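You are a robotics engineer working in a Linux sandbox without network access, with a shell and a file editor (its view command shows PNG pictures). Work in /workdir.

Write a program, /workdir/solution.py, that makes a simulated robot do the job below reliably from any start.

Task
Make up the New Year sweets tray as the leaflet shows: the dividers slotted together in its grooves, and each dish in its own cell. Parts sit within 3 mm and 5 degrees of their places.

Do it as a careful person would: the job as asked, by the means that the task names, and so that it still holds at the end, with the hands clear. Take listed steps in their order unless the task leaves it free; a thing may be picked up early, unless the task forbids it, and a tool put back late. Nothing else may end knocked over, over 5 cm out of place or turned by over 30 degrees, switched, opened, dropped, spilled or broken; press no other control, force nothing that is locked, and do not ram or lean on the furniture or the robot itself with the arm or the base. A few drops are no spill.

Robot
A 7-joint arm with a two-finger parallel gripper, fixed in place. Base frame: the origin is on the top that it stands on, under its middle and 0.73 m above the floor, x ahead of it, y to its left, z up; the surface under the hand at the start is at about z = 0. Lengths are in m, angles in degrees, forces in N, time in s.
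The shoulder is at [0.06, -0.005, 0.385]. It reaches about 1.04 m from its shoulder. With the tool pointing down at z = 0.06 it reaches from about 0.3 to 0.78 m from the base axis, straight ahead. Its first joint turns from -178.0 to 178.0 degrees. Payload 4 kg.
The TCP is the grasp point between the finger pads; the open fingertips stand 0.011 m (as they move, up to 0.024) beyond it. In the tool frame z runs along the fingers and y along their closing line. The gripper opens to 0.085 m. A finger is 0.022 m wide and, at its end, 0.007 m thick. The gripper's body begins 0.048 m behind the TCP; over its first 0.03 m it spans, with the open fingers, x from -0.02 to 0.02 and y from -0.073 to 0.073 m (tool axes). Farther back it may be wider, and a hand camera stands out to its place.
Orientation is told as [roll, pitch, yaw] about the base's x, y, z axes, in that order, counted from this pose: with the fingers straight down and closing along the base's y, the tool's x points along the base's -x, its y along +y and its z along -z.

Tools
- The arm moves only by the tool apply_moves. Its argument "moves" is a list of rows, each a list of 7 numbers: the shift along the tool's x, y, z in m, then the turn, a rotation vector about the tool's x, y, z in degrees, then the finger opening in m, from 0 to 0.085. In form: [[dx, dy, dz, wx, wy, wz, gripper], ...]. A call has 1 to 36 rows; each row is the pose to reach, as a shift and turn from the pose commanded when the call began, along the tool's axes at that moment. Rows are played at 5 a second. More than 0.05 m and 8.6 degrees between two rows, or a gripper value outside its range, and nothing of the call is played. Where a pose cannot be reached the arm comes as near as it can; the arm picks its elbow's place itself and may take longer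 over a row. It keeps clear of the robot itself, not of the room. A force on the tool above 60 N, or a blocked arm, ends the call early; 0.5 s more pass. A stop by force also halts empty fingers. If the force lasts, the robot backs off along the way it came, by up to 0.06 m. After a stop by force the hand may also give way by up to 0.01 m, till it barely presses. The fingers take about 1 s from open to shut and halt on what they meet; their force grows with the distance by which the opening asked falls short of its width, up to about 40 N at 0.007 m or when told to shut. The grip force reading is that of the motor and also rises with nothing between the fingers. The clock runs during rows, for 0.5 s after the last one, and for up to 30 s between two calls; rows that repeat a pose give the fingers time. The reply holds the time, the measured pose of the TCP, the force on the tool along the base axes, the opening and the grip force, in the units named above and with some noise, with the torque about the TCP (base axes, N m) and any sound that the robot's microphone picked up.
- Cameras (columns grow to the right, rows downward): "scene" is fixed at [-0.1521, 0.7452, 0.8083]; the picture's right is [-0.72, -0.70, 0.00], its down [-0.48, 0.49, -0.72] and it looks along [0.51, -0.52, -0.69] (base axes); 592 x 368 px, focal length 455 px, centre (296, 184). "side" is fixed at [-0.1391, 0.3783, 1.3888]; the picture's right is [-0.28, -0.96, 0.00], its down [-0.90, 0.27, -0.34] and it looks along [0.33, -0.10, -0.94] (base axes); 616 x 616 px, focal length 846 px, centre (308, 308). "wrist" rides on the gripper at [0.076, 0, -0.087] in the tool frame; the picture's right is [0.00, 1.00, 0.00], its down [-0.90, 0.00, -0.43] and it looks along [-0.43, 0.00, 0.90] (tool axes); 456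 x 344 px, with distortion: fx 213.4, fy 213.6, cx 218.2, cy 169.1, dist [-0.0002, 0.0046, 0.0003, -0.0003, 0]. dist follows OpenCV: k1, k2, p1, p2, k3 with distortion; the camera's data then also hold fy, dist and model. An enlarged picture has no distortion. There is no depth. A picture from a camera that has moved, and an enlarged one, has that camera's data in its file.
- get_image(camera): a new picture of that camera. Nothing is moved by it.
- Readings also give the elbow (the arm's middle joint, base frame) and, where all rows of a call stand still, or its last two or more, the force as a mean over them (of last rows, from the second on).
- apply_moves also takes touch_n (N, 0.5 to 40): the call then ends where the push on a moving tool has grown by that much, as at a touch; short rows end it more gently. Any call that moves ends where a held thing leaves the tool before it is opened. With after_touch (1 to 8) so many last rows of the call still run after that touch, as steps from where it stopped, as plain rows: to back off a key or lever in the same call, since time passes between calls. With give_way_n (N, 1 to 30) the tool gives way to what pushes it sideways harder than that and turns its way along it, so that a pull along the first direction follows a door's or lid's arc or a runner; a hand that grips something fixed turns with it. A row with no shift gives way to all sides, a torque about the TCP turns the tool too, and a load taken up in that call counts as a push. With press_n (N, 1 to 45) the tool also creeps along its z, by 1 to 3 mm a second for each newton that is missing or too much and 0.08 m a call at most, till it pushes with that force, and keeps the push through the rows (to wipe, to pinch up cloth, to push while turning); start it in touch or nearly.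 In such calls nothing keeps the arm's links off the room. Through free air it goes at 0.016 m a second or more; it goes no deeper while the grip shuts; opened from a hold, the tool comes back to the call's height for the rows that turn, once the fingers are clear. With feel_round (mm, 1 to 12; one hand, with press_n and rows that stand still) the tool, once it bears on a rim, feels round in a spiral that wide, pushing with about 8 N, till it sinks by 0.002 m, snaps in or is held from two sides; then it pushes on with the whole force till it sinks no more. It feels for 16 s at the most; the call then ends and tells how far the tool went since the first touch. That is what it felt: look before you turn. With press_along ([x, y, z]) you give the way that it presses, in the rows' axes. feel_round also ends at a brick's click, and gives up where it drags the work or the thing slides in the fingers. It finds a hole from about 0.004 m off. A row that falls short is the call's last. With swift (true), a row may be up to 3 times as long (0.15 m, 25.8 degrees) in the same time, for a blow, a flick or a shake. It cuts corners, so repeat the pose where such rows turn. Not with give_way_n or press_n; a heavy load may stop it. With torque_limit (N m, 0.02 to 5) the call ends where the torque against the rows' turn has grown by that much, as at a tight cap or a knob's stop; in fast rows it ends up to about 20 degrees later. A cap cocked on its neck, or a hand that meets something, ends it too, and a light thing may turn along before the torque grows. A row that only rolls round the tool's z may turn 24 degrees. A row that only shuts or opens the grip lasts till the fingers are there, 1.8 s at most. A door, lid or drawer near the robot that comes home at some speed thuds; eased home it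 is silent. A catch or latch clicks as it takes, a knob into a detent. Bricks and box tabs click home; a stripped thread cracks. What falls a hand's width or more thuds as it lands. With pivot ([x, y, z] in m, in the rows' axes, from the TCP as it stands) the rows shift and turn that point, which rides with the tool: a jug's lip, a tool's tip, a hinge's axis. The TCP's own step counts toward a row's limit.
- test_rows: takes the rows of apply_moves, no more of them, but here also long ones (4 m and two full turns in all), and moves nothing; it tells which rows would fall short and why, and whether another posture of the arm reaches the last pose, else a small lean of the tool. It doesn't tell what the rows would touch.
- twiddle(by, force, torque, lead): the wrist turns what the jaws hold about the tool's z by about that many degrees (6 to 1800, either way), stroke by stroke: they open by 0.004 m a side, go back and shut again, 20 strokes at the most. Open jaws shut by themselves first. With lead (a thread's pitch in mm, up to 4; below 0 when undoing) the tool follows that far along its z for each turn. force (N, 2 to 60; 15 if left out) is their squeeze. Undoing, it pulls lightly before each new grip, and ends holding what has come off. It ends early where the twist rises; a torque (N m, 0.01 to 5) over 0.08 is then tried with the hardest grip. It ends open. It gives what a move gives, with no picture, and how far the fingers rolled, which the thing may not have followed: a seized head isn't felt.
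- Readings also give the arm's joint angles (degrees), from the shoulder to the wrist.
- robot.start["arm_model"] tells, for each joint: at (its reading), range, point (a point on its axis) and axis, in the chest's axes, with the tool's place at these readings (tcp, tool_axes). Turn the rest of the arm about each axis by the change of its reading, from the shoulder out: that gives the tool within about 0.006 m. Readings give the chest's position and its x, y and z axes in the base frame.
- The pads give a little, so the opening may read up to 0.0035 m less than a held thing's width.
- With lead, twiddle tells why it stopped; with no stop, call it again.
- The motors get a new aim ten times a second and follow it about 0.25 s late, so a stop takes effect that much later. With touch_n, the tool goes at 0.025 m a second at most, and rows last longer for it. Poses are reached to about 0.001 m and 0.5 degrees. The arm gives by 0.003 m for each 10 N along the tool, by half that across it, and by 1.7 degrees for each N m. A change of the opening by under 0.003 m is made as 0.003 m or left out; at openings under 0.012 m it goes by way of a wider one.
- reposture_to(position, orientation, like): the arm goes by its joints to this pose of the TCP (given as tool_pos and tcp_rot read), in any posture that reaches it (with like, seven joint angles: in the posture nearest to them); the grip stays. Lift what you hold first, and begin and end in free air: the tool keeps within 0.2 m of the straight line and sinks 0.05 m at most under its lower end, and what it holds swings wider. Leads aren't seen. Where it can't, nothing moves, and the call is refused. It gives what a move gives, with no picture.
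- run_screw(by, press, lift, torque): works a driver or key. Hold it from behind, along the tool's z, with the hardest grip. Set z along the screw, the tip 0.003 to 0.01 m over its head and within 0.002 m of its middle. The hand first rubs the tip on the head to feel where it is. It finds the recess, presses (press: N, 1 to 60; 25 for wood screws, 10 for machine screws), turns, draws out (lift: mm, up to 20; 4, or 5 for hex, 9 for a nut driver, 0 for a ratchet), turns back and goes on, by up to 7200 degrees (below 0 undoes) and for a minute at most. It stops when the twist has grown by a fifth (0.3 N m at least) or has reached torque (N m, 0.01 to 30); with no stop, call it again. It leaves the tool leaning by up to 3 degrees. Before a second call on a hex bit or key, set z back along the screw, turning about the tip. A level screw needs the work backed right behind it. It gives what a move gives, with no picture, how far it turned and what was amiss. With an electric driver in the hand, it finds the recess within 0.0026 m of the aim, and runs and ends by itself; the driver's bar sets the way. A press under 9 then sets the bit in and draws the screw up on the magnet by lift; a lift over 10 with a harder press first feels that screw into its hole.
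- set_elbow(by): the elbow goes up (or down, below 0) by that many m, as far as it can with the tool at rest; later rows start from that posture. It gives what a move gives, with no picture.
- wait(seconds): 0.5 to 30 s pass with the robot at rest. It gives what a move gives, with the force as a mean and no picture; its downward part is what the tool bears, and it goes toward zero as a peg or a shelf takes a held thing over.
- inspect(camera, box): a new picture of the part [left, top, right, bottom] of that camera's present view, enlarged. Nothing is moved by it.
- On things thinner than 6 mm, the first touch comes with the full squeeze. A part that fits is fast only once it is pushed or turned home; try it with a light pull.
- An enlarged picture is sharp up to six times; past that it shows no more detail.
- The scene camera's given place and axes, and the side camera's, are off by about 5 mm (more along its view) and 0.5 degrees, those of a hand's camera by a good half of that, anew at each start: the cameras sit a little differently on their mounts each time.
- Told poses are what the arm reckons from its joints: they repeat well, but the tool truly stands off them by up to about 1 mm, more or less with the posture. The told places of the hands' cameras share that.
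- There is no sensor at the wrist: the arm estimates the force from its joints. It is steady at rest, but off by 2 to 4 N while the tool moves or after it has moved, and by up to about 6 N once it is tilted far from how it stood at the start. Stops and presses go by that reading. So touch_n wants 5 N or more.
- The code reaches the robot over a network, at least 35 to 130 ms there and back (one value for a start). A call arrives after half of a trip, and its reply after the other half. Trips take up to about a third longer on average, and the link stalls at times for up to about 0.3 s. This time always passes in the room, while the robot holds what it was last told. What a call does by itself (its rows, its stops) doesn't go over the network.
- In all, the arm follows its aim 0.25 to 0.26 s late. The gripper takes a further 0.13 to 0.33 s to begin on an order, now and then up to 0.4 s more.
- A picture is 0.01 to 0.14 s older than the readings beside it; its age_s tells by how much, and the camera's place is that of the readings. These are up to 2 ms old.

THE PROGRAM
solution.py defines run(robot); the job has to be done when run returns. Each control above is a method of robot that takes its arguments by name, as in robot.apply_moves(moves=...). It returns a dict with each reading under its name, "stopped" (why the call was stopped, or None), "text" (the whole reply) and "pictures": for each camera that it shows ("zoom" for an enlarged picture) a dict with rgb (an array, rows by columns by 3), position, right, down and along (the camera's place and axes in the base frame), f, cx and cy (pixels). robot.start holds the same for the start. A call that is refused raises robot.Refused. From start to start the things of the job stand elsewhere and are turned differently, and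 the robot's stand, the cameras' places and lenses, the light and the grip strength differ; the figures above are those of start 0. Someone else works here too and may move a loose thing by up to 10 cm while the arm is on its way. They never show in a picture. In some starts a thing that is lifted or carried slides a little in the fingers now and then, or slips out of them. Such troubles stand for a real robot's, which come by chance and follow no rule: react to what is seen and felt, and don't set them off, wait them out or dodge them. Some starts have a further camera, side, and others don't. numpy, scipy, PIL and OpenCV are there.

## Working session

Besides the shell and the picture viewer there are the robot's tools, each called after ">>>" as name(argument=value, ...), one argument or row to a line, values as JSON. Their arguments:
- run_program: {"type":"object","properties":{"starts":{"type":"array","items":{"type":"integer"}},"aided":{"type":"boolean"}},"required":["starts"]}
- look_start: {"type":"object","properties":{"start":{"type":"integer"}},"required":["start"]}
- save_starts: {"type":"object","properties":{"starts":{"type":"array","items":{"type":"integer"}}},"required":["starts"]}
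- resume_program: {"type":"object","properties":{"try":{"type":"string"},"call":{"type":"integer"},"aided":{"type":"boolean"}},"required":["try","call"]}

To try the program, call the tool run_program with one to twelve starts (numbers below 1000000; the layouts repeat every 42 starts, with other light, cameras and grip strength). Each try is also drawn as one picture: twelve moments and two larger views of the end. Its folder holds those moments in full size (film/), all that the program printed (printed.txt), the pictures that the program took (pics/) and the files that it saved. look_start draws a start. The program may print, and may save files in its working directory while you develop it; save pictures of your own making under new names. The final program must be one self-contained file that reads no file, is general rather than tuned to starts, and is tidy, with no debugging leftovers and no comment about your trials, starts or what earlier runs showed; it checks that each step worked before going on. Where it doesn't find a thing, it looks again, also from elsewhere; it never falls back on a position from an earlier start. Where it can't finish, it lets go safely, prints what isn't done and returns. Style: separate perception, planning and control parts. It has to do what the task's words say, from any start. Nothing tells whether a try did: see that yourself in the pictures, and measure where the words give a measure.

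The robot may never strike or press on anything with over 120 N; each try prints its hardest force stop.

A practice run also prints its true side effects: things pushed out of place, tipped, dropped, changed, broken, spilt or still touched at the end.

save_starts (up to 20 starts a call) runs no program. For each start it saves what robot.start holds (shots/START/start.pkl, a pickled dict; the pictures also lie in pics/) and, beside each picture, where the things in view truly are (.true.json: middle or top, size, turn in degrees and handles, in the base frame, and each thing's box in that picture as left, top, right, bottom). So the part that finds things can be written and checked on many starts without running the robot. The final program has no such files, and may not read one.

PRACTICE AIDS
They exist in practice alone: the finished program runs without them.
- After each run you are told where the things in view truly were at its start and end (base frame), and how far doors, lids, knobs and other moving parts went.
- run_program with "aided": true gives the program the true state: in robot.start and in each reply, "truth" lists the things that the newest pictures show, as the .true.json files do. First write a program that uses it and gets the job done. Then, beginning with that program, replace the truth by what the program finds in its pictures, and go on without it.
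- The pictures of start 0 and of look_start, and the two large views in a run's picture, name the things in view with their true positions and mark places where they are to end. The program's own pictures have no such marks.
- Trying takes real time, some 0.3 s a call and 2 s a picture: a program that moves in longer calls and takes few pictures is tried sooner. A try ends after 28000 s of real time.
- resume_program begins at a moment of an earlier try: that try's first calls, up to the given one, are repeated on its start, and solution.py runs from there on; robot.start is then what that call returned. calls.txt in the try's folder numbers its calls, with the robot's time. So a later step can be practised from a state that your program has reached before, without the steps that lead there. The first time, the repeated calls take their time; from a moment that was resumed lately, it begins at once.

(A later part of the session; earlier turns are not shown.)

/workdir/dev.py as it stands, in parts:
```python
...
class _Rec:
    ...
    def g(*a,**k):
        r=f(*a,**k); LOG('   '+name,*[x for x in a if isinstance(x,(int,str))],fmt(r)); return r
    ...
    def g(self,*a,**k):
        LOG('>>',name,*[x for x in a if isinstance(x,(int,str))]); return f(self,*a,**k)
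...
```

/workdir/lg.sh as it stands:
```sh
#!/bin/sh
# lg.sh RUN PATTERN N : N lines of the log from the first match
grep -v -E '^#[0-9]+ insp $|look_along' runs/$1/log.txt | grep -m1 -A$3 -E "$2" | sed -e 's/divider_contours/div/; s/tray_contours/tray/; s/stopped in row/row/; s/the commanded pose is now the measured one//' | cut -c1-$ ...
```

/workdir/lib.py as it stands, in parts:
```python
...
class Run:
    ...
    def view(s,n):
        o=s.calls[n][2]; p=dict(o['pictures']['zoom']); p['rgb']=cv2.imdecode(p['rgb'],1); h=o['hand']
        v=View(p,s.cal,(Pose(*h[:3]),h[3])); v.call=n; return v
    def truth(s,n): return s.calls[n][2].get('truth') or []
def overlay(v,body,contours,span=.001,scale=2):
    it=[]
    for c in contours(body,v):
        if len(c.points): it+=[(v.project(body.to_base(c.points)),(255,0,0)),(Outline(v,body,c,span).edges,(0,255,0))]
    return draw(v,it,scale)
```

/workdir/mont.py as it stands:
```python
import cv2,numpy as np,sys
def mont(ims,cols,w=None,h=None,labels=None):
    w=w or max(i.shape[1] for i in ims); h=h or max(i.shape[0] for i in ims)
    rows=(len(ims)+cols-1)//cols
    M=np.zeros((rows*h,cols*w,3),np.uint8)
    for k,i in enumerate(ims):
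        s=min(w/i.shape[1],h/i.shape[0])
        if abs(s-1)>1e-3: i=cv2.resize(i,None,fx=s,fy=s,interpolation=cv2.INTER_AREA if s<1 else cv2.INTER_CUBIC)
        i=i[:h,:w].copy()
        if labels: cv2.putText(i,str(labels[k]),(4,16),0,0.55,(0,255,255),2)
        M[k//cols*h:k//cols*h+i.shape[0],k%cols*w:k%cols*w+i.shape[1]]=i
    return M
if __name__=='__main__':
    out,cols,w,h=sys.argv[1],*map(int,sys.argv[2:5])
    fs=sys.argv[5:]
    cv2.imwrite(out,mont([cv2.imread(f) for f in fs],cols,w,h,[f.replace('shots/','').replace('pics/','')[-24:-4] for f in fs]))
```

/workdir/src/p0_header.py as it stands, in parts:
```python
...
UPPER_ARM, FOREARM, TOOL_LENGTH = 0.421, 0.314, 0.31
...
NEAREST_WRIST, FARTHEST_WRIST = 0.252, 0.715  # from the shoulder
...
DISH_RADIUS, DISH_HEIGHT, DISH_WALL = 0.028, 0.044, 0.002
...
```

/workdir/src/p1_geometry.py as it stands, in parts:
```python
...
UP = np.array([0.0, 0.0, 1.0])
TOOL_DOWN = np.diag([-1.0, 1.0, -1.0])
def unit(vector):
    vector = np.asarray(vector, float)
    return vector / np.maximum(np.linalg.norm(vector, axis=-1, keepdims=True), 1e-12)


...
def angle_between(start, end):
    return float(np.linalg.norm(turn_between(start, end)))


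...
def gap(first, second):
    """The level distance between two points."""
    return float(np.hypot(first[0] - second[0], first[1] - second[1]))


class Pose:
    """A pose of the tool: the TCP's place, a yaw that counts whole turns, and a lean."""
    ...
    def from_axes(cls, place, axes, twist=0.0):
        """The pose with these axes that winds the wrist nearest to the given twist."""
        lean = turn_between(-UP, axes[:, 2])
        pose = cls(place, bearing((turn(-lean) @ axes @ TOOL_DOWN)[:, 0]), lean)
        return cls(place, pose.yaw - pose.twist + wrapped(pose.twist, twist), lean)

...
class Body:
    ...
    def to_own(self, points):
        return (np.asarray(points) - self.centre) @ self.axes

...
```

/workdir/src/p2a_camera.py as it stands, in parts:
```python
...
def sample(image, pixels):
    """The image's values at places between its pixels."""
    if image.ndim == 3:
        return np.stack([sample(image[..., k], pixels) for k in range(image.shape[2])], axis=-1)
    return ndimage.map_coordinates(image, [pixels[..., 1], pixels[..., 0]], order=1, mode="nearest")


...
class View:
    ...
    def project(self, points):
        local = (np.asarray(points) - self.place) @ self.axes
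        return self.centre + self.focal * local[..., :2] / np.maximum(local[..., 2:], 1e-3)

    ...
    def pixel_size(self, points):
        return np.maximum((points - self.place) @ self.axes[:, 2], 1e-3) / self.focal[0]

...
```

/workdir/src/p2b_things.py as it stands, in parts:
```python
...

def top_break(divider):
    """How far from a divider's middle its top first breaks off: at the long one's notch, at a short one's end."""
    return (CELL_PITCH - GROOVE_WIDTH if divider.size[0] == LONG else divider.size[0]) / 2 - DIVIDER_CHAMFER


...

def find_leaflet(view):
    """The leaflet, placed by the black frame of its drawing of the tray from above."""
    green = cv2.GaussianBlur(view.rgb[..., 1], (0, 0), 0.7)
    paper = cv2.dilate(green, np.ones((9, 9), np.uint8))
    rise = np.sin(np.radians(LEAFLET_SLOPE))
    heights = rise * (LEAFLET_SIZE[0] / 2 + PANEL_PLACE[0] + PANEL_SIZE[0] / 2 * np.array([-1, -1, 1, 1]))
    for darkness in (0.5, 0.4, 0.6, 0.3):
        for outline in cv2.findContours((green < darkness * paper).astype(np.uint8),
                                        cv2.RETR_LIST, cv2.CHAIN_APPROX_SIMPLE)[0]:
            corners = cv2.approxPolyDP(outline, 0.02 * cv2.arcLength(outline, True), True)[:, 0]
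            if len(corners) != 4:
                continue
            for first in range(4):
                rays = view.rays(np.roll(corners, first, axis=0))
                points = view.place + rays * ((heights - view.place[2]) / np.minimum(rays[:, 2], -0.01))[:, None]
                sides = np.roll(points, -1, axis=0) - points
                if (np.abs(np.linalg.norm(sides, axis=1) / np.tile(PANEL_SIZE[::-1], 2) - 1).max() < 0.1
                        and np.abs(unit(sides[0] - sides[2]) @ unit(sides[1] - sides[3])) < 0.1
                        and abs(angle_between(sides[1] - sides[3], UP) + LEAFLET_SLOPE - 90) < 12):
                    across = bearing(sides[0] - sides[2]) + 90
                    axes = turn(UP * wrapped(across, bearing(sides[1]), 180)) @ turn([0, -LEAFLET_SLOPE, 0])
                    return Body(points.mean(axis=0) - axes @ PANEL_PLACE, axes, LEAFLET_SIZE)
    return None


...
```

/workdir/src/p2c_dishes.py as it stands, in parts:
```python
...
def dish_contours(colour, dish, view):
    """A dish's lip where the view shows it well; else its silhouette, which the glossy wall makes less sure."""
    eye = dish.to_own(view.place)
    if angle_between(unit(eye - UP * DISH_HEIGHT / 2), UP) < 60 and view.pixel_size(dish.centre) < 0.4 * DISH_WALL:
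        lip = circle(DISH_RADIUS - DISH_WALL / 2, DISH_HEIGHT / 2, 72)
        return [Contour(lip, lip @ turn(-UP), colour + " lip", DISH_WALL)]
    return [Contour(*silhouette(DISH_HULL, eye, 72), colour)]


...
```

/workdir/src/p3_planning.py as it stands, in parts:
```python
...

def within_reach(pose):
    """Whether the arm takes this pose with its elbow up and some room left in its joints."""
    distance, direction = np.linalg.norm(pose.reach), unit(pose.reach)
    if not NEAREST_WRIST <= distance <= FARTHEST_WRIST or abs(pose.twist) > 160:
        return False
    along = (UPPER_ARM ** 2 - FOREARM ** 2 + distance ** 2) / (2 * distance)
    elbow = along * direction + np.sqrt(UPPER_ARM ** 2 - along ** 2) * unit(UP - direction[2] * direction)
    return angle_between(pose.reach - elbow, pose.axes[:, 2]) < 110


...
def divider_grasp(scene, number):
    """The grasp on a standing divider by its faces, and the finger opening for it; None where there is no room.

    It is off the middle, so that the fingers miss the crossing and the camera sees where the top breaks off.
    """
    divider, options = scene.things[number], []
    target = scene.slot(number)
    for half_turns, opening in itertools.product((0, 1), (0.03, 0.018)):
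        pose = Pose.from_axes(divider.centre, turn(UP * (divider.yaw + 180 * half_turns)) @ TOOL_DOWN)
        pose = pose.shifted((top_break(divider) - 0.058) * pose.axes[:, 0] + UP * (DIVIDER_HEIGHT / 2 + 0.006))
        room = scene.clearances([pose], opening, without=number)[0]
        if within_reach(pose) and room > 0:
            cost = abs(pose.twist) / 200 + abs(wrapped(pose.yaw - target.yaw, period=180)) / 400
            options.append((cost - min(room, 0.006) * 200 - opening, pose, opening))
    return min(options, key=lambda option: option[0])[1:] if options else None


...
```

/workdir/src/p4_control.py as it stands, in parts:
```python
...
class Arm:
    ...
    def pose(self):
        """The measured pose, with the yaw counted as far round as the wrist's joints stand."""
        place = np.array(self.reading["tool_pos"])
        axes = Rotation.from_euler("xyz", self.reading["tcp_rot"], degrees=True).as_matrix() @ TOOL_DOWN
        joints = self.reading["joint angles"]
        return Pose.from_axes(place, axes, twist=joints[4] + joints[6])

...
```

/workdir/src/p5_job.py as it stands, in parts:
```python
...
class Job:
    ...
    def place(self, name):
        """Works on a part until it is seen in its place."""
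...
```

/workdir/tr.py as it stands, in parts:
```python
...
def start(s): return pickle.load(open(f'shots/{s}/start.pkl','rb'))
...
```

View /workdir/v/a.png

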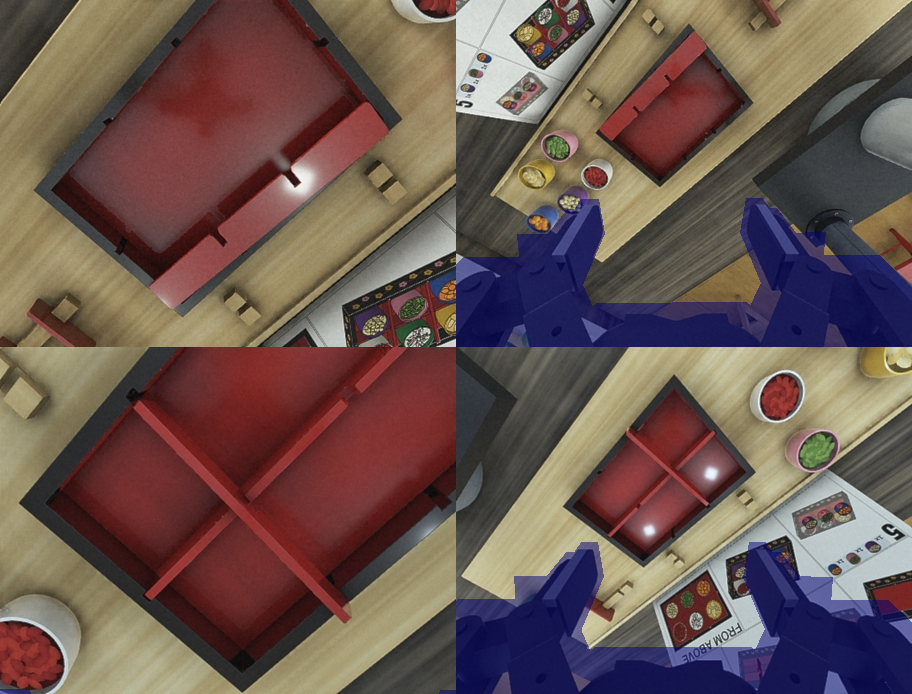

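```bash
cd /workdir && cat > t18.py <<'E'
from lib import *
import re
for d in sorted(glob.glob('runs/01[78]_*')):
    r=Run(d[5:]+'' ) if False else None
    class R(Run):
        def __init__(s,d):
            import glob as g; old=g.glob; g.glob=lambda p:[d]; Run.__init__(s,''); g.glob=old
    r=R(d); out=[]; tray=None; last=None; n=0
    L=open(d+'/log.txt').read().split('\n')
    loaded=False; terr=None; res=[]
    for i,l in enumerate(L):
        m=re.search(r'(calibrate|fit fit_tray|fit measure_across).*y(-?[\d.]+) t.*err\[(\S+) (\S+) (\S+)\] true y(\S+)',l)
        if not m: continue
        e=np.array([float(m[3]),float(m[4])]); yaw=float(m[2])
        if 'across' in m[1]: herr=e; hy=yaw; loaded=True
        elif loaded:
            loaded=False
            lng=abs(abs(hy)-90)<20
            f=lambda x:'(%.1f %.1f)'%tuple(x[::-1] if lng else x)
            res.append(('L' if lng else 'S')+f(herr-terr)+f(herr-e)+'y%.1f/%.1f'%(ty,yaw))
        else: terr=e; ty=yaw
    print(d[5:],' '.join(res[:5]))
E
python3 t18.py
```

```text
017_start33 
017_start4 
018_start0 L(-0.5 -1.2)(2.9 -1.0)y0.2/0.2 L(-0.4 -0.6)(15.2 3.0)y0.2/-5.9 L(-0.1 -1.1)(14.4 3.6)y0.2/-5.0 L(0.2 -0.6)(14.6 8.6)y0.2/-2.0 L(-0.6 -0.3)(13.6 8.6)y0.2/-2.2
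018_start1 L(-0.2 -0.5)(5.2 -0.4)y-0.3/-0.4 L(-0.3 0.0)(9.7 0.0)y-0.3/-0.4 L(0.3 -0.1)(8.5 0.0)y-0.3/-0.3 L(0.1 -0.6)(11.9 -0.5)y-0.3/-0.4 L(-0.3 -0.3)(15.7 -0.1)y-0.3/-0.4
018_start10 L(0.4 -0.3)(3.9 -0.2)y-0.1/-0.1 L(0.2 -0.3)(0.3 -0.5)y-0.1/-0.2 S(33.0 -216.0)(32.9 -215.9)y-0.1/-0.1 S(-0.3 0.5)(-0.4 0.6)y-0.1/-0.1 S(0.3 0.6)(0.3 0.5)y-0.1/-0.1
018_start11 L(-0.5 0.3)(-0.5 0.3)y0.0/0.0 S(-0.1 1.2)(0.4 1.2)y0.0/0.1 S(-0.6 1.4)(-0.3 0.4)y0.0/-0.1
018_start12 L(-0.6 0.3)(-0.6 0.2)y0.2/0.1 S(0.8 -1.4)(0.4 -0.9)y0.1/0.2 S(0.6 -1.2)(0.5 -0.7)y0.1/0.2 S(-0.3 -0.7)(0.7 -0.3)y0.2/0.1
018_start13 L(0.2 0.5)(0.2 0.5)y-0.1/-0.1 S(0.3 -0.9)(0.0 -0.7)y-0.1/-0.1 S(-0.5 -0.4)(-0.8 -0.2)y-0.1/-0.1 S(0.6 -0.5)(0.0 -0.2)y-0.1/-0.1 S(-0.7 -1.0)(-1.1 -0.6)y-0.1/-0.1
018_start2 L(0.1 -1.0)(0.4 -0.7)y-0.1/-0.1 S(0.8 -0.2)(1.1 -0.1)y-0.1/-0.1 S(0.4 0.0)(0.7 -0.2)y-0.1/-0.1 S(-0.7 0.2)(-1.1 0.1)y-0.1/-0.1
018_start5 L(0.6 0.4)(0.5 0.0)y0.4/0.3 S(0.1 -0.6)(-0.2 -0.3)y0.4/0.4 S(-0.3 -0.7)(0.4 -0.5)y0.4/0.3
018_start6 L(-0.5 -0.6)(-0.5 -0.5)y0.2/0.2 S(-0.5 1.1)(0.1 0.9)y0.1/0.2 S(0.3 1.2)(0.9 1.0)y0.1/0.2 S(0.4 1.0)(0.5 0.5)y0.1/0.1
018_start7 L(0.3 -0.8)(0.3 -0.4)y0.3/0.3 L(-0.4 -1.0)(-0.4 -0.6)y0.3/0.3 L(-9.4 -1.0)(-9.4 -0.5)y0.3/0.3 S(-0.3 0.6)(-0.4 0.6)y0.3/0.3 S(-0.6 0.5)(-0.3 0.4)y0.3/0.3
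018_start8 L(0.6 -0.5)(0.9 -0.3)y0.1/0.1 S(-0.8 0.9)(-0.4 1.1)y0.1/0.1 S(-0.3 0.1)(0.1 0.0)y0.1/0.1
018_start9 L(0.3 -0.2)(0.3 -0.4)y-0.0/-0.0 S(0.1 0.8)(0.4 1.0)y-0.0/0.0 S(-0.5 0.2)(-0.5 0.1)y-0.0/-0.0
```

```bash
cd /workdir && ./lg.sh 018_start11 'held thing left' 45 260 | grep -v ' spot ' | head -40; python3 - <<'E'
from lib import *
r=Run('018_start11')
for i,(n,k,o) in enumerate(r.calls):
    if i>206 and n=='apply_moves' and i<235: print(i,o['tool_pos'],o['tcp_rot'],o['joint angles'],o['stopped'])
print(r.calls[206][2]['truth'][:3])
E
```

```text
#206 t377 n5 [413.6 647.6 101.4] [1.1,4.8,-92.7] F[3,1,-1] w44.1/0 row 5: the held thing left the tool;  blue[387,718,28]y-150t89
!! SETBACK it slipped out of the fingers
>> recover
#207 t378 n5 [412.4 644.7 136.9] [1.1,4.8,-92.7] F[3,-1,1] w47.3/0  blue[388,718,28]y-150t89
>> locate blue
#208 t382 n11 [408.2 633.8 190.9] [5.7,1.7,-44.9] F[3,0,0] w85.3/0  
#209 insp  
#210 insp  
#211 t388 n24 [408.4 634.1 191.1] [-5.8,1.6,167.1] F[4,2,0] w85.3/0  
#212 t390 n7 [408.6 634.0 190.9] [-5.8,-1.6,135.0] F[3,2,0] w85.3/0  
#213 insp  
#214 insp  
>> survey
#215 t396 n23 [313.6 615.0 262.1] [0.1,0.1,-110.1] F[4,0,0] w85.3/0  
#216 insp  
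#217 t398 n9 [313.6 393.8 261.9] [-0.1,-0.1,-110.1] F[4,0,-1] w85.3/0  
#218 insp  
#219 t401 n11 [313.4 144.6 262.3] [-0.2,-0.1,-110.1] F[2,1,0] w85.3/0  
#220 insp  
#221 t404 n11 [312.9 -105.7 261.7] [-0.2,-0.1,-110.1] F[3,0,1] w85.3/0  
#222 insp  
   offset 0 1.61
   offset 1 1.81
   offset 2 1.92
   offset yellow 0.29
   offset green 0.74
   offset white 0.47
   offset pink 229.01
   offset purple 436.87
   spot_dividers []
>> locate blue
#223 t417 n25 [378.4 696.3 139.6] [11.3,4.1,-44.6] F[2,1,0] w85.3/0  
#224 insp  
#225 insp  
#226 t422 n24 [378.9 696.4 138.7] [-12.0,2.5,166.8] F[5,0,1] w85.3/0  
#227 t424 n7 [379.1 695.7 139.0] [-11.5,-4.0,135.6] F[2,0,-1] w85.3/0  
#228 insp  
#229 insp  
207 [0.4124, 0.6447, 0.1369] [1.1, 4.8, -92.7] [62.2, 72.5, 6.7, 29.5, -8.0, 73.5, 28.7] None
208 [0.4082, 0.6338, 0.1909] [5.7, 1.7, -44.9] [60.9, 65.5, -0.5, 35.7, 0.4, 72.8, 73.8] None
211 [0.4084, 0.6341, 0.1911] [-5.8, 1.6, 167.1] [67.2, 65.9, 22.9, 36.3, -22.0, 74.4, -66.3] None
212 [0.4086, 0.634, 0.1909] [-5.8, -1.6, 135.0] [68.3, 66.2, 27.3, 36.5, -26.1, 74.8, -97.2] None
215 [0.3136, 0.615, 0.2621] [0.1, 0.1, -110.1] [70.4, 56.9, 9.4, 41.0, -7.9, 82.4, 5.7] None
217 [0.3136, 0.3938, 0.2619] [-0.1, -0.1, -110.1] [63.2, 29.9, 9.3, 94.8, -5.7, 55.9, 18.0] None
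219 [0.3134, 0.1446, 0.2623] [-0.2, -0.1, -110.1] [42.3, 10.1, 14.8, 126.4, -3.8, 44.0, 45.0] None
221 [0.3129, -0.1057, 0.2617] [-0.2, -0.1, -110.1] [4.6, 8.5, 31.1, 129.5, -6.3, 43.5, 100.7] None
223 [0.3784, 0.6963, 0.1396] [11.3, 4.1, -44.6] [66.8, 70.7, 5.7, 34.3, -5.9, 63.2, 71.6] None
226 [0.3789, 0.6964, 0.1387] [-12.0, 2.5, 166.8] [72.5, 71.5, 28.0, 35.3, -29.3, 64.9, -68.5] None
227 [0.3791, 0.6957, 0.139] [-11.5, -4.0, 135.6] [73.4, 71.8, 31.8, 35.6, -33.0, 65.5, -99.2] None
231 [0.3855, 0.7029, 0.1094] [4.4, 16.4, -83.4] [64.3, 70.7, 4.6, 41.5, -12.0, 52.2, 38.7] None
232 [0.3865, 0.7038, 0.0703] [9.9, 14.7, -62.9] [62.6, 73.8, -0.2, 42.1, -7.8, 47.7, 57.6] None
234 [0.3876, 0.714, 0.0379] [9.9, 14.7, -62.4] [62.8, 78.7, -0.3, 36.6, -7.6, 48.3, 57.7] None
[{'yaw': -90.0, 'tilt': 0, 'name': 'long divider', 'centre': [0.313, 0.195, 0.039], 'size': [0.227, 0.005, 0.03], 'foot_top_z': [0.024, 0.054]}, {'yaw': 0.0, 'tilt': 0, 'name': 'short divider', 'centre': [0.313, 0.232, 0.039], 'size': [0.152, 0.005, 0.03], 'foot_top_z': [0.024, 0.054]}, {'yaw': 0.0, 'tilt': 0, 'name': 'short divider', 'centre': [0.313, 0.157, 0.039], 'size': [0.152, 0.005, 0.03], 'foot_top_z': [0.024, 0.054]}]
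```

```bash
cd /workdir && ./lg.sh 018_start5 '>> place purple' 60 200 | grep -v -E '^#' | head -40; python3 - <<'E'
import pickle
d=pickle.load(open('/workdir/shots/0/start.pkl','rb'))
print(d['arm_model'])
E
```

```text
>> place purple
>> locate purple
   spot purple [337.5 627.1 28.0] y-2.31 t90.0@88 err[-2.5 0.1 1.0] true y-2 t89
   offset purple 583.34
>> move purple
>> choose_move purple
>> pick purple
   fit pick purple share 0.88 d[0.3 0.4 0.0] [337.8 627.5 28.0] y-2.31 t90.0@88 err[-2.2 0.5 1.0] true y-2 t89
>> take purple
>> measure_held purple
   fit measure_held purple share 0.67 d[-2.3 0.8 0.2] [225.7 396.0 93.7] y-92.94 t91.8@-3 err[-2.3 -0.0 -0.3] true y-92 t89
>> set_down
>> let_go
>> locate purple
   spot purple [228.8 396.4 40.0] y89.04 t90.0@-1 err[-1.2 0.4 1.0] true y-92 t89
   offset purple 333.51
>> move purple
>> choose_move purple
>> pick purple
   fit pick purple share 0.25 d[-2.5 -0.4 0.0] [226.3 396.0 40.0] y89.04 t90.0@-1 err[-3.7 -0.0 1.0] true y-92 t89
!! SETBACK it isn't where it was
>> recover
>> locate purple
{'at': [-2.47, 25.03, -37.73, 104.36, 18.17, 56.65, 137.29], 'range': [[-175.0, 175.0], [-126.0, 126.0], [-175.0, 175.0], [2.0, 145.0], [-175.0, 175.0], [-117.0, 117.0], [-175.0, 175.0]], 'point': [[0.06, 0.0, -0.1283], [0.0598, -0.0054, 0.0], [0.1484, -0.0156, 0.1907], [0.234, -0.0142, 0.3829], [0.3588, 0.1091, 0.2702], [0.4237, 0.1693, 0.212], [0.4239, 0.1693, 0.0446]], 'axis': [[0.0, 0.0, 1.0], [0.0431, 0.9991, 0.0], [-0.4227, 0.0182, -0.9061], [-0.5199, 0.814, 0.259], [-0.6143, -0.5669, 0.5488], [-0.6791, 0.7341, -0.0018], [-0.002, 0.0006, 1.0]], 'slides': [False, False, False, False, False, False, False], 'tcp': [0.4242, 0.1693, -0.0975], 'tool_axes': [[-1.0, -0.0011, -0.002], [-0.0011, 1.0, -0.0006], [0.002, -0.0006, -1.0]]}
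```

```bash
cd /workdir && python3 - <<'E'
from lib import *
r=Run('018_start11')
for i,(n,k,o) in enumerate(r.calls):
    if i>234 and n=='apply_moves' and i<262: print(i,len(k['moves']),o['tool_pos'],o['tcp_rot'],o['joint angles'],o['stopped'])
print([o['text'] for n,k,o in r.calls[-4:] if n=='apply_moves'][0])
r=Run('018_start5')
ims=[]
for f in r.fits:
    if f[0]=='pick' and f[3]=='purple':
        v=r.view(f[1][0]); ims.append(overlay(v,f[7],partial(dish_contours,'purple'),.001,1)); print(f[8])
cv2.imwrite('v/a.png',mont(ims[:6],3))
E
grep -A14 -n "SETBACK the way" runs/018_start11/log.txt | head -20 | cut -c1-250
```

```text
235 3 [0.3877, 0.7144, 0.0385] [10.0, 14.7, -62.4] [62.8, 78.6, -0.3, 36.7, -7.6, 48.2, 57.7] None
236 5 [0.3874, 0.7141, 0.0875] [10.0, 14.7, -62.4] [62.8, 74.2, -0.4, 37.7, -7.1, 51.6, 57.1] None
237 24 [0.2125, 0.4087, 0.1046] [-0.8, 14.9, 178.7] [106.4, 48.9, 39.8, 114.5, -36.3, 24.8, -46.5] None
239 3 [0.2133, 0.4073, 0.0939] [-1.1, 13.0, 178.7] [102.8, 49.0, 36.3, 114.7, -37.8, 23.2, -44.0] None
240 15 [0.2136, 0.4074, 0.0526] [-1.1, 13.0, 179.1] [98.7, 53.4, 30.0, 114.4, -40.8, 17.0, -41.8] None
241 3 [0.2136, 0.4073, 0.0525] [-1.0, 13.0, 179.1] [98.7, 53.4, 30.0, 114.4, -40.8, 17.0, -41.8] None
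242 5 [0.2057, 0.4064, 0.087] [-1.1, 13.0, 179.1] [103.0, 49.5, 35.1, 115.2, -38.1, 21.9, -44.4] None
243 11 [0.2158, 0.4081, 0.1524] [-0.1, 0.0, 135.0] [99.7, 44.9, 47.3, 108.8, -45.2, 46.9, -72.7] None
246 24 [0.2162, 0.4093, 0.1529] [-0.1, 0.0, -77.1] [74.4, 37.5, 8.1, 107.3, -8.6, 35.8, 42.0] None
247 7 [0.2154, 0.4083, 0.1526] [-0.1, 0.0, -45.2] [69.0, 37.5, 0.0, 107.3, 0.0, 35.3, 65.8] None
251 21 [0.2521, 0.4056, 0.1162] [-16.5, -34.2, -152.5] [53.5, 58.5, 12.2, 83.2, -37.5, 73.4, 0.2] None
252 6 [0.2577, 0.4041, 0.072] [-0.4, -45.2, -179.7] [51.9, 68.7, 15.3, 75.2, -42.8, 81.1, -17.2] None
254 8 [0.2342, 0.4052, 0.048] [-0.4, -45.1, -179.6] [53.2, 70.1, 14.0, 78.2, -44.2, 76.8, -15.9] None
255 3 [0.2345, 0.4052, 0.0481] [-0.5, -45.1, -179.6] [53.2, 70.1, 14.0, 78.1, -44.2, 76.8, -15.9] None
256 5 [0.2341, 0.4049, 0.0981] [-0.4, -45.1, -179.7] [53.4, 64.4, 14.2, 80.2, -42.5, 79.7, -18.2] None
257 19 [0.2088, 0.4042, 0.105] [0.0, 45.1, -150.1] [104.2, 53.6, 8.7, 134.3, -58.3, -42.2, -14.3] None
259 3 [0.2091, 0.404, 0.0911] [0.0, 43.8, -150.0] [102.9, 55.2, 7.9, 133.6, -56.5, -42.0, -15.5] None
260 15 [0.2091, 0.4044, 0.0522] [0.3, 43.6, -149.9] [101.7, 62.0, 6.3, 131.2, -53.9, -45.0, -19.9] None
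261 3 [0.2091, 0.4045, 0.0501] [0.3, 43.6, -149.9] [101.6, 62.4, 6.2, 131.0, -53.8, -45.1, -20.1] None
time: 509.2
tool_pos: [0.2169, 0.4064, 0.1909]
tcp_rot: [-0.2, 0.0, -47.8]
wrist_force: [2.2, 0.0, 0.2]
wrist_torque: [-0.01, 0.42, -0.12]
grip_width: 0.0853
gripper_force: 0.0
joint angles: [33.3, 95.5, -117.0, 104.5, -91.5, -117.5, 175.4]
elbow: [0.4191, 0.2182, 0.3502]
out of reach, approached as far as the arm can: row 2 (row 2: joint 6, 7 at its end (1 is at the shoulder); short by 0.014 m and 1.0 degrees)
joints allow a turn about the tool's z of: [360.0, 0.0]
chest position: [-0.0001, 0.0001, 0.385]
chest axes: [[1.0, 0.0, 0.0], [0.0, 1.0, 0.0], [0.0, 0.0, 1.0]]
0.875
0.25
0.1527777777777778
0.25
0.5
1.0
473:!! SETBACK the way was blocked
474->> recover
475-#268 t505 n5 [216.5 408.3 182.9] [-0.1,-0.1,-49.6] F[3,1,-2] w85.3/0  
476->> locate blue
477-#269 t507 n4 [216.2 407.4 171.8] [-0.1,0.0,-48.2] F[3,2,0] w85.3/0  out of reach, approached as far as the arm can: row 2 (row 2: joint 6, 7 at its end (1 is at the shoulder); short by 0.023 m and 3.0 degrees) 
478:!! SETBACK the way was blocked
479->> recover
480-#270 t508 n5 [216.7 407.4 207.1] [-0.1,0.0,-48.3] F[4,0,-1] w85.3/0  
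481->> locate blue
482-#271 t509 n5 [216.9 406.4 190.9] [-0.2,0.0,-47.8] F[2,0,0] w85.3/0  out of reach, approached as far as the arm can: row 2 (row 2: joint 6, 7 at its end (1 is at the shoulder); short by 0.014 m and 1.0 degrees) 
483:!! SETBACK the way was blocked
484->> recover
485-#272 t511 n5 [216.6 406.4 226.4] [-0.1,0.0,-47.8] F[4,0,0] w85.3/0  
486->> locate blue
487-#273 t512 n5 [214.4 406.2 197.5] [-0.1,-0.1,-47.3] F[3,0,0] w85.3/0  out of reach, approached as far as the arm can: row 2 (row 2: joint 6, 7 at its end (1 is at the shoulder); short by 0.01 m and 1.0 degrees) 
488:!! SETBACK the way was blocked
489->> recover
490-#274 t514 n5 [214.7 406.0 232.1] [-0.1,0.0,-47.3] F[5,0,-1] w85.3/0  
491-!! SETBACK blue isn't in its place
492-real 714 cpu 30
```

View /workdir/v/a.png

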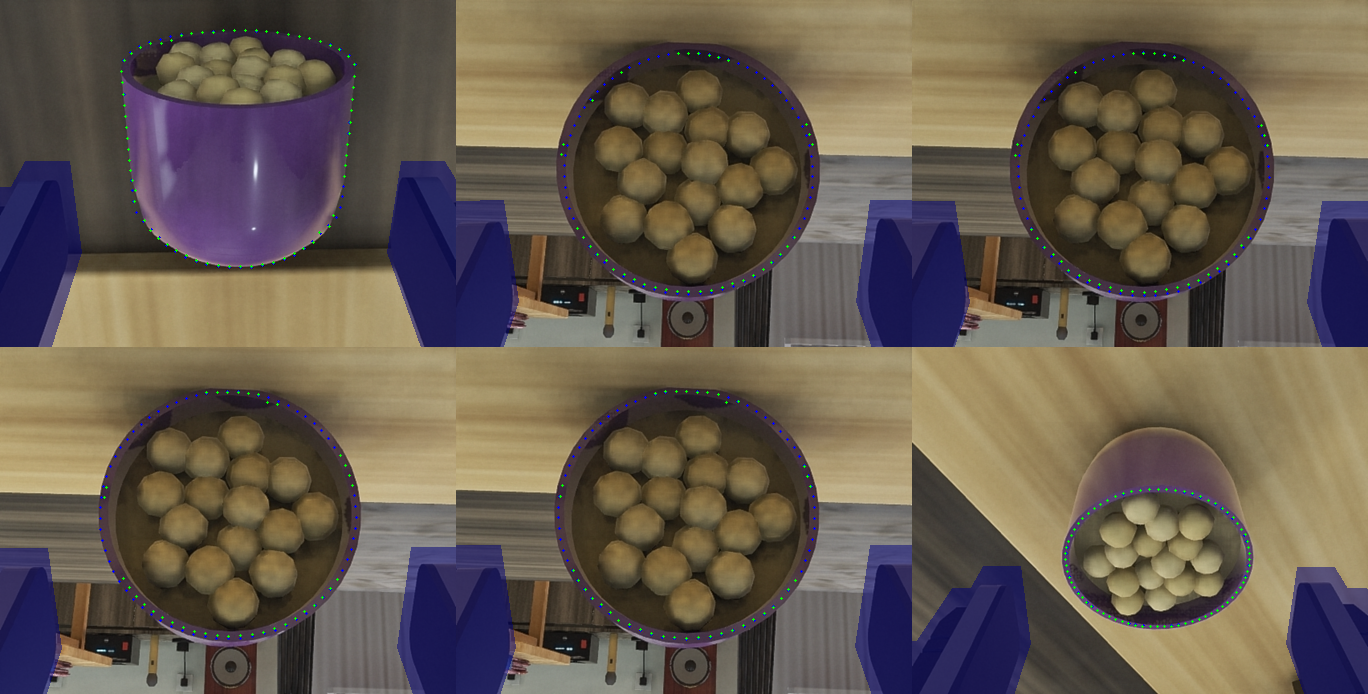

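```bash
cd /workdir && cp -r src /tmp/src_018 && cat > t19.py <<'E'
from lib import *
# signed wrist pitch of the model against joint 6
rows=[]
for d in sorted(glob.glob('runs/018_*')):
    calls=pickle.load(open(d+'/calls.pkl','rb'))['calls']
    for n,k,o in calls:
        if n!='apply_moves': continue
        j=o['joint angles']; ax=Rotation.from_euler('xyz',o['tcp_rot'],degrees=True).as_matrix()@TOOL_DOWN
        p=Pose.from_axes(np.array(o['tool_pos']),ax,j[4]+j[6])
        dist,dr=np.linalg.norm(p.reach),unit(p.reach)
        al=(UPPER_ARM**2-FOREARM**2+dist**2)/(2*dist); el=al*dr+np.sqrt(max(UPPER_ARM**2-al**2,0))*unit(UP-dr[2]*dr)
        fo=unit(p.reach-el); side=unit(np.cross(UP,dr)); nn=np.cross(side,fo)
        rows.append((np.degrees(np.arcsin(p.axes[:,2]@nn)),angle_between(fo,p.axes[:,2]),p.twist,p.tilt,*j,o['elbow'][2],int(d.split('start')[1])))
R=np.array(rows); print(len(R)); print(R.min(0)); print(R.max(0))
print(R[np.argsort(R[:,0])[:40:2]])
E
python3 t19.py
```

```text
2500
[ -30.8     0.43 -133.51    0.    -58.1     6.2  -117.7    27.2  -150.5  -117.5  -175.4     0.33    0.  ]
[ 88.06  88.08 166.04  65.   108.1   98.1  106.1  144.8  120.8   98.5  175.4    0.8   13.  ]
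[[ -30.8    30.8    -0.73   36.5    71.9    56.9    -2.4   117.3    -1.3   -30.6     3.9     0.61    6.  ]
 [ -30.71   30.72   -0.77   36.4    71.6    52.1    -2.6   122.2    -1.5   -30.7     4.      0.64    6.  ]
 [ -28.82   52.67  -67.01   44.1   103.7    63.6    11.2   133.6   -47.2   -44.4   -27.7     0.57    5.  ]
 [ -25.16   49.65  -67.03   44.1   105.2    56.4    13.7   135.8   -49.3   -40.3   -23.      0.62    5.  ]
 [ -25.14   49.92  -69.02   43.6   101.6    62.4     6.2   131.    -53.8   -45.1   -20.1     0.58   11.  ]
 [ -23.87   49.62  -67.91   44.9   106.8    54.4    14.7   136.7   -50.9   -39.8   -21.7     0.63    5.  ]
 [ -21.4    21.4    -1.23   35.2    72.2    48.1    -2.2   118.1    -2.    -21.4     3.6     0.67    6.  ]
 [ -20.72   48.29  -70.13   45.1   104.2    53.6     8.7   134.3   -58.3   -42.2   -14.3     0.63   11.  ]
 [ -16.99   65.72  -76.12   63.8    80.5    82.6   -30.5   110.3   120.7    95.3  -173.1     0.44    2.  ]
 [ -15.33   66.    -76.9    65.     80.2    76.1   -33.    114.6   117.3    96.7  -171.6     0.49    2.  ]
 [  -6.14    6.14   -2.31    5.1    24.     47.4   -28.7   137.5   107.3    21.4  -106.      0.67    2.  ]
 [  -4.65    4.65    9.38    0.1    35.5    42.5     2.2   142.     16.9    -4.7    -5.2     0.69    5.  ]
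 [  -4.54    4.56   -0.9    24.     73.9    53.2     0.2   107.3     7.3    -4.6    -6.2     0.64    6.  ]
 [  -3.68    6.32  166.04   25.1     0.8    14.4   -13.3   144.8   112.2     9.5    56.8     0.79    0.  ]
 [  -3.11    3.12   62.69    0.1    28.     44.8     3.8   138.2    42.4    -4.     22.4     0.68    5.  ]
 [  -2.85    2.87   -0.94   24.     73.8    48.2    -0.1   110.6     7.3    -2.9    -6.1     0.67    6.  ]
 [  -2.14    2.15    5.11    0.28   37.8    42.3     0.    139.5     6.8    -2.1     0.6     0.7     8.  ]
 [  -1.76    2.6   -14.85    9.5    59.5    43.6     2.7   128.8    -2.7    -1.8   -10.1     0.69    8.  ]
 [  -1.54    1.54  -24.24    0.     22.1    44.8     0.4   136.7    12.6    -1.4   -34.6     0.68    5.  ]
 [  -1.38    1.38    4.76    0.1    38.1    42.3    -0.1   139.1    -9.8    -1.3    16.8     0.7     9.  ]]
```

```bash
cd /workdir && cat >> t19.py <<'E'
print('---')
for d in sorted(glob.glob('runs/01[78]_*')):
    calls=pickle.load(open(d+'/calls.pkl','rb'))['calls']; out=[]
    for i,(n,k,o) in enumerate(calls):
        if n!='apply_moves': continue
        j=o['joint angles']
        if abs(j[4])>80 or abs(j[2])>65 or o['elbow'][2]<.5 or j[5]<-10: out.append(f"#{i}:{[round(x) for x in j[2:]]}e{o['elbow'][2]:.2f}".replace(' ',''))
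    print(d[5:],len(out),' '.join(out[::max(1,len(out)//6)]))
E
python3 t19.py | sed -n '/---/,$p'
```

```text
---
017_start33 15 #199:[-9,33,10,68,-12]e0.50 #202:[-9,32,10,66,-12]e0.47 #231:[26,138,-62,-27,-29]e0.61 #234:[20,135,-57,-32,-38]e0.56 #236:[22,137,-64,-28,-33]e0.58 #299:[5,30,-5,72,3]e0.47 #301:[5,29,-5,76,3]e0.49 #352:[0,39,-1,71,-4]e0.50
017_start4 13 #270:[41,30,-42,73,-102]e0.49 #280:[22,31,-33,58,35]e0.45 #282:[22,32,-32,62,34]e0.48 #305:[-32,138,-29,-70,24]e0.57 #307:[-29,136,-24,-74,22]e0.53 #313:[69,100,-62,66,-65]e0.58 #327:[68,98,-54,68,-70]e0.63
018_start0 2 #11:[-13,145,112,10,57]e0.79 #203:[-66,107,44,62,72]e0.70
018_start1 0 
018_start10 0 
018_start11 25 #60:[67,130,-45,46,-80]e0.73 #204:[7,29,-9,67,29]e0.46 #235:[0,37,-8,48,58]e0.47 #260:[6,131,-54,-45,-20]e0.58 #266:[-61,106,-120,-57,161]e0.62 #270:[-114,104,-95,-114,175]e0.39 #274:[-118,102,-97,-117,175]e0.39
018_start12 7 #194:[12,40,-12,61,-4]e0.50 #195:[12,40,-12,61,-4]e0.50 #291:[22,40,-23,68,-4]e0.49 #292:[22,40,-23,68,-4]e0.49 #343:[4,32,-8,61,19]e0.47 #344:[4,31,-8,61,19]e0.47 #345:[4,31,-7,65,18]e0.50
018_start13 107 #7:[69,121,-42,53,-82]e0.72 #340:[62,132,-88,53,90]e0.55 #362:[67,120,-72,57,19]e0.59 #403:[106,129,-62,88,-51]e0.54 #427:[75,120,-78,67,23]e0.53 #445:[74,119,-77,66,22]e0.54 #464:[73,118,-72,64,17]e0.57
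018_start2 79 #168:[1,29,-1,56,69]e0.50 #210:[-87,86,79,87,-21]e0.46 #230:[-94,99,82,93,23]e0.45 #252:[-93,119,81,88,-16]e0.46 #293:[-66,121,74,57,-61]e0.59 #340:[-55,70,61,65,-43]e0.50 #413:[-69,108,42,63,44]e0.71
018_start5 8 #7:[70,133,-36,44,-84]e0.76 #11:[-66,144,96,34,72]e0.76 #310:[15,137,-51,-40,-22]e0.63 #312:[14,136,-49,-40,-23]e0.62 #313:[11,134,-47,-44,-28]e0.57 #314:[11,134,-47,-44,-28]e0.57 #315:[11,137,-52,-43,-26]e0.60 #342:[73,128,-26,49,-43]e0.78
018_start6 10 #290:[1,28,-1,55,72]e0.49 #293:[22,29,-24,56,-68]e0.49 #294:[25,30,-28,56,-99]e0.49 #300:[6,44,-5,24,-3]e0.47 #301:[6,44,-5,24,-2]e0.47 #303:[-2,118,-2,-21,4]e0.67 #305:[-2,118,-2,-26,4]e0.65 #306:[-2,117,-1,-31,4]e0.61 #307:[-2,117,-1,-31,4]e0.61 #308:[-3,122,-2,-31,4]e0.64
018_start7 1 #7:[74,127,-43,51,-79]e0.73
018_start8 2 #84:[66,129,-44,46,-79]e0.73 #215:[1,42,-1,55,-4]e0.50
018_start9 7 #54:[72,130,-48,49,-75]e0.72 #114:[20,32,-20,69,-8]e0.49 #116:[20,31,-20,67,-8]e0.47 #117:[20,31,-20,67,-8]e0.47 #118:[20,30,-19,72,-8]e0.49 #194:[14,35,-15,64,-3]e0.48 #195:[14,35,-15,64,-3]e0.48
```

```bash
cd /workdir && python3 - <<'E'
import re
def sub(f,a,b,cnt=1):
    s=open(f).read(); assert s.count(a)>=1,(f,a); open(f,'w').write(s.replace(a,b,cnt))
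def cut(f,a,b):
    s=open(f).read(); i=s.index(a); j=s.index(b,i); open(f,'w').write(s[:i]+s[j:])
cut('src/p2b_things.py','def top_break(','def find_leaflet(')
sub('src/p2c_dishes.py','''    eye = dish.to_own(view.place)
    if angle_between(unit(eye - UP * DISH_HEIGHT / 2), UP) < 60 and view.pixel_size(dish.centre) < 0.4 * DISH_WALL:
''','''    eye = dish.to_own(view.place)
    slant = angle_between(unit(eye - UP * DISH_HEIGHT / 2), UP)
    if max(slant, dish.tilt) < 60 and view.pixel_size(dish.centre) < 0.4 * DISH_WALL:
''')
sub('src/p3_planning.py','''def within_reach(pose):
    """Whether the arm takes this pose with its elbow up and some room left in its joints."""
    distance, direction = np.linalg.norm(pose.reach), unit(pose.reach)
    if not NEAREST_WRIST <= distance <= FARTHEST_WRIST or abs(pose.twist) > 160:
        return False
    along = (UPPER_ARM ** 2 - FOREARM ** 2 + distance ** 2) / (2 * distance)
    elbow = along * direction + np.sqrt(UPPER_ARM ** 2 - along ** 2) * unit(UP - direction[2] * direction)
    return angle_between(pose.reach - elbow, pose.axes[:, 2]) < 110
''','''def upper_arm(pose):
    """The way from the shoulder to the elbow, with the elbow as high as it goes."""
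    distance, direction = np.linalg.norm(pose.reach), unit(pose.reach)
    along = min((UPPER_ARM ** 2 - FOREARM ** 2 + distance ** 2) / (2 * distance), UPPER_ARM)
    return along * direction + np.sqrt(UPPER_ARM ** 2 - along ** 2) * unit(UP - direction[2] * direction)


def within_reach(pose):
    """Whether the arm takes this pose with its elbow up, its wrist not bent back, and some room left in its joints."""
    if not NEAREST_WRIST <= np.linalg.norm(pose.reach) <= FARTHEST_WRIST or abs(pose.twist) > 160:
        return False
    forearm = unit(pose.reach - upper_arm(pose))
    inward = np.cross(unit(np.cross(UP, pose.reach)), forearm)
    return angle_between(forearm, pose.axes[:, 2]) < 110 and pose.axes[:, 2] @ inward > -0.17
''')
sub('src/p3_planning.py','''    It is off the middle, so that the fingers miss the crossing and the camera sees where the top breaks off.
''','''    A short one is taken off its middle, so that the fingers miss the long one at the crossing.
''')
sub('src/p3_planning.py','''(top_break(divider) - 0.058) * pose.axes[:, 0]''','''(0.017 if number else 0.0) * pose.axes[:, 0]''')
E
cat t12.py | head -40; cat t14.py | head -40; cat tr.py
```

```text
exec(open('lib.py').read())
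R=Run('017_start4')
S=[f for f in R.fits if f[0]=='spot' and len(f[1])==4]
ims=[]
for f in S[:2]:
    V=[R.view(n) for n in f[1]]
    ims+=[draw(v,[]) for v in V[1:]]
    red=Plan.paint(V,'red',.032); ims.append(cv2.cvtColor((red[::-1,::-1]*255).astype(np.uint8),cv2.COLOR_GRAY2BGR)[:,60:330])
cv2.imwrite('v/a.png',mont(ims,4,456,347))
exec(open('lib.py').read())
for name in ['017_start4','017_start33','016_start3','016_start4']:
  R=Run(name)
  for f in R.fits:
    if f[0]=='spot' and len(f[1])==4:
        V=[R.view(n) for n in f[1]]; y0=.295 if '33' in name else .245; SCORES=[]
        free=(Body.standing((.313,y0,.033),0,(.165,.24,.042)).box_distance(Plan.points(.024))>.015)&(Plan.GRID[...,0]<.49)
        print(name,[None if d is None else (d.centre[:2]*1e3).round().tolist()+[round(d.yaw)] for d in spot_dividers(V,(LONG,SHORT,SHORT,SHORT),free)],np.array(SCORES).round(2).tolist())
import pickle,json,glob,sys,os
def truth(s):
    th={}
    for f in sorted(glob.glob(f'shots/{s}/pics/*.true.json')):
        for t in json.load(open(f))['things']:
            th[(t['name'],tuple(t['centre']))]=t
    return list(th.values())
def start(s): return pickle.load(open(f'shots/{s}/start.pkl','rb'))
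S=sorted(int(d) for d in os.listdir('shots'))
if __name__=='__main__':
  for s in S:
    T=truth(s); st=start(s)
    L=[t for t in T if t['name']=='long divider']
    y0=L[0]['centre'][1]
    out=f"{s:4d} L{L[0]['centre'][:2]} {L[0]['yaw']:.0f} {'S' if 'side' in st['pictures'] else '-'} "
    for n in ['white','pink','purple','yellow','blue','green']:
        t=[t for t in T if t['name'].startswith(n)]
        if not t: out+=f' {n[:2]} ?'; continue
        t=t[0]; out+=f" {n[:2]}({t['centre'][0]:.2f},{t['centre'][1]:.2f})"+(f"T{t['tilt']}/{t['yaw']:.0f}" if t['tilt'] else '')
    t=[t for t in T if 'leaflet' in t['name']]
    if t: out+=f" leaf({t[0]['centre'][0]:.3f},{t[0]['centre'][1]-y0:.3f},{t[0]['yaw']:.0f})"
    t=[t for t in T if 'lacquer' in t['name']]
    if t and (t[0]['centre'][0],round(t[0]['centre'][1]-y0,3),t[0]['yaw'])!=(0.313,0,-90): out+=f" tray({t[0]['centre'][0]:.3f},{t[0]['centre'][1]-y0:.3f},{t[0]['yaw']:.0f})"
    sh=sorted((t['centre'][0],round(t['centre'][1]-y0,3),t['yaw']) for t in T if t['name']=='short divider')
    if sh!=[(0.37,-0.28,0),(0.37,-0.22,0)]: out+=str(sh)
    print(out)
```

```bash
cd /workdir && cat > t20.py <<'E'
from lib import *
r=Run('018_start8'); y0=[t for t in r.truth(0) if 'long' in t['name']][0]['centre'][1]
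print(y0,[ (t['name'],t['centre'],t['size']) for t in r.truth(0) if 'board' in t['name']])
def rect(v,z,x0,x1,ya,yb,s=.0004):
    X,Y=np.meshgrid(np.arange(x1,x0,-s),np.arange(yb,ya,-s),indexing='ij'); P=np.dstack([X,Y,np.full_like(X,z)])
    im=np.ascontiguousarray(sample(v.rgb,v.project(P))[...,::-1].astype(np.uint8))
    for x in np.arange(np.ceil(x0*50)/50,x1,.02): cv2.line(im,(0,int((x1-x)/s)),(12,int((x1-x)/s)),(255,0,0)); cv2.putText(im,'%d'%round(x*1e3),(14,int((x1-x)/s)+4),0,.35,(255,0,0))
    for y in np.arange(np.ceil((ya-y0)*50)/50,yb-y0,.02): cv2.line(im,(int((yb-y0-y)/s),0),(int((yb-y0-y)/s),12),(255,0,0)); cv2.putText(im,'%d'%round(y*1e3),(int((yb-y0-y)/s)-12,24),0,.35,(255,0,0))
    return im
# wide views whose camera is near above given points, late in the run
def best(p,lo):
    c=[(gap(r.view(i).place,p)+.3*r.view(i).place[2],i) for i,(n,k,o) in enumerate(r.calls) if n=='inspect' and i>lo and k['box'][2]-k['box'][0]>400]
    return r.view(min(c)[1])
ims=[rect(best((.44,y0),50),.026,.38,.50,y0-.13,y0+.13),rect(best((.37,y0-.25),60),.026,.28,.48,y0-.33,y0-.17)]
cv2.imwrite('v/a.png',mont(ims,2))
E
python3 t20.py
```

```text
0.245 [('sweets board', [0.325, 0.245, 0.013], [0.86, 0.32, 0.026])]
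```

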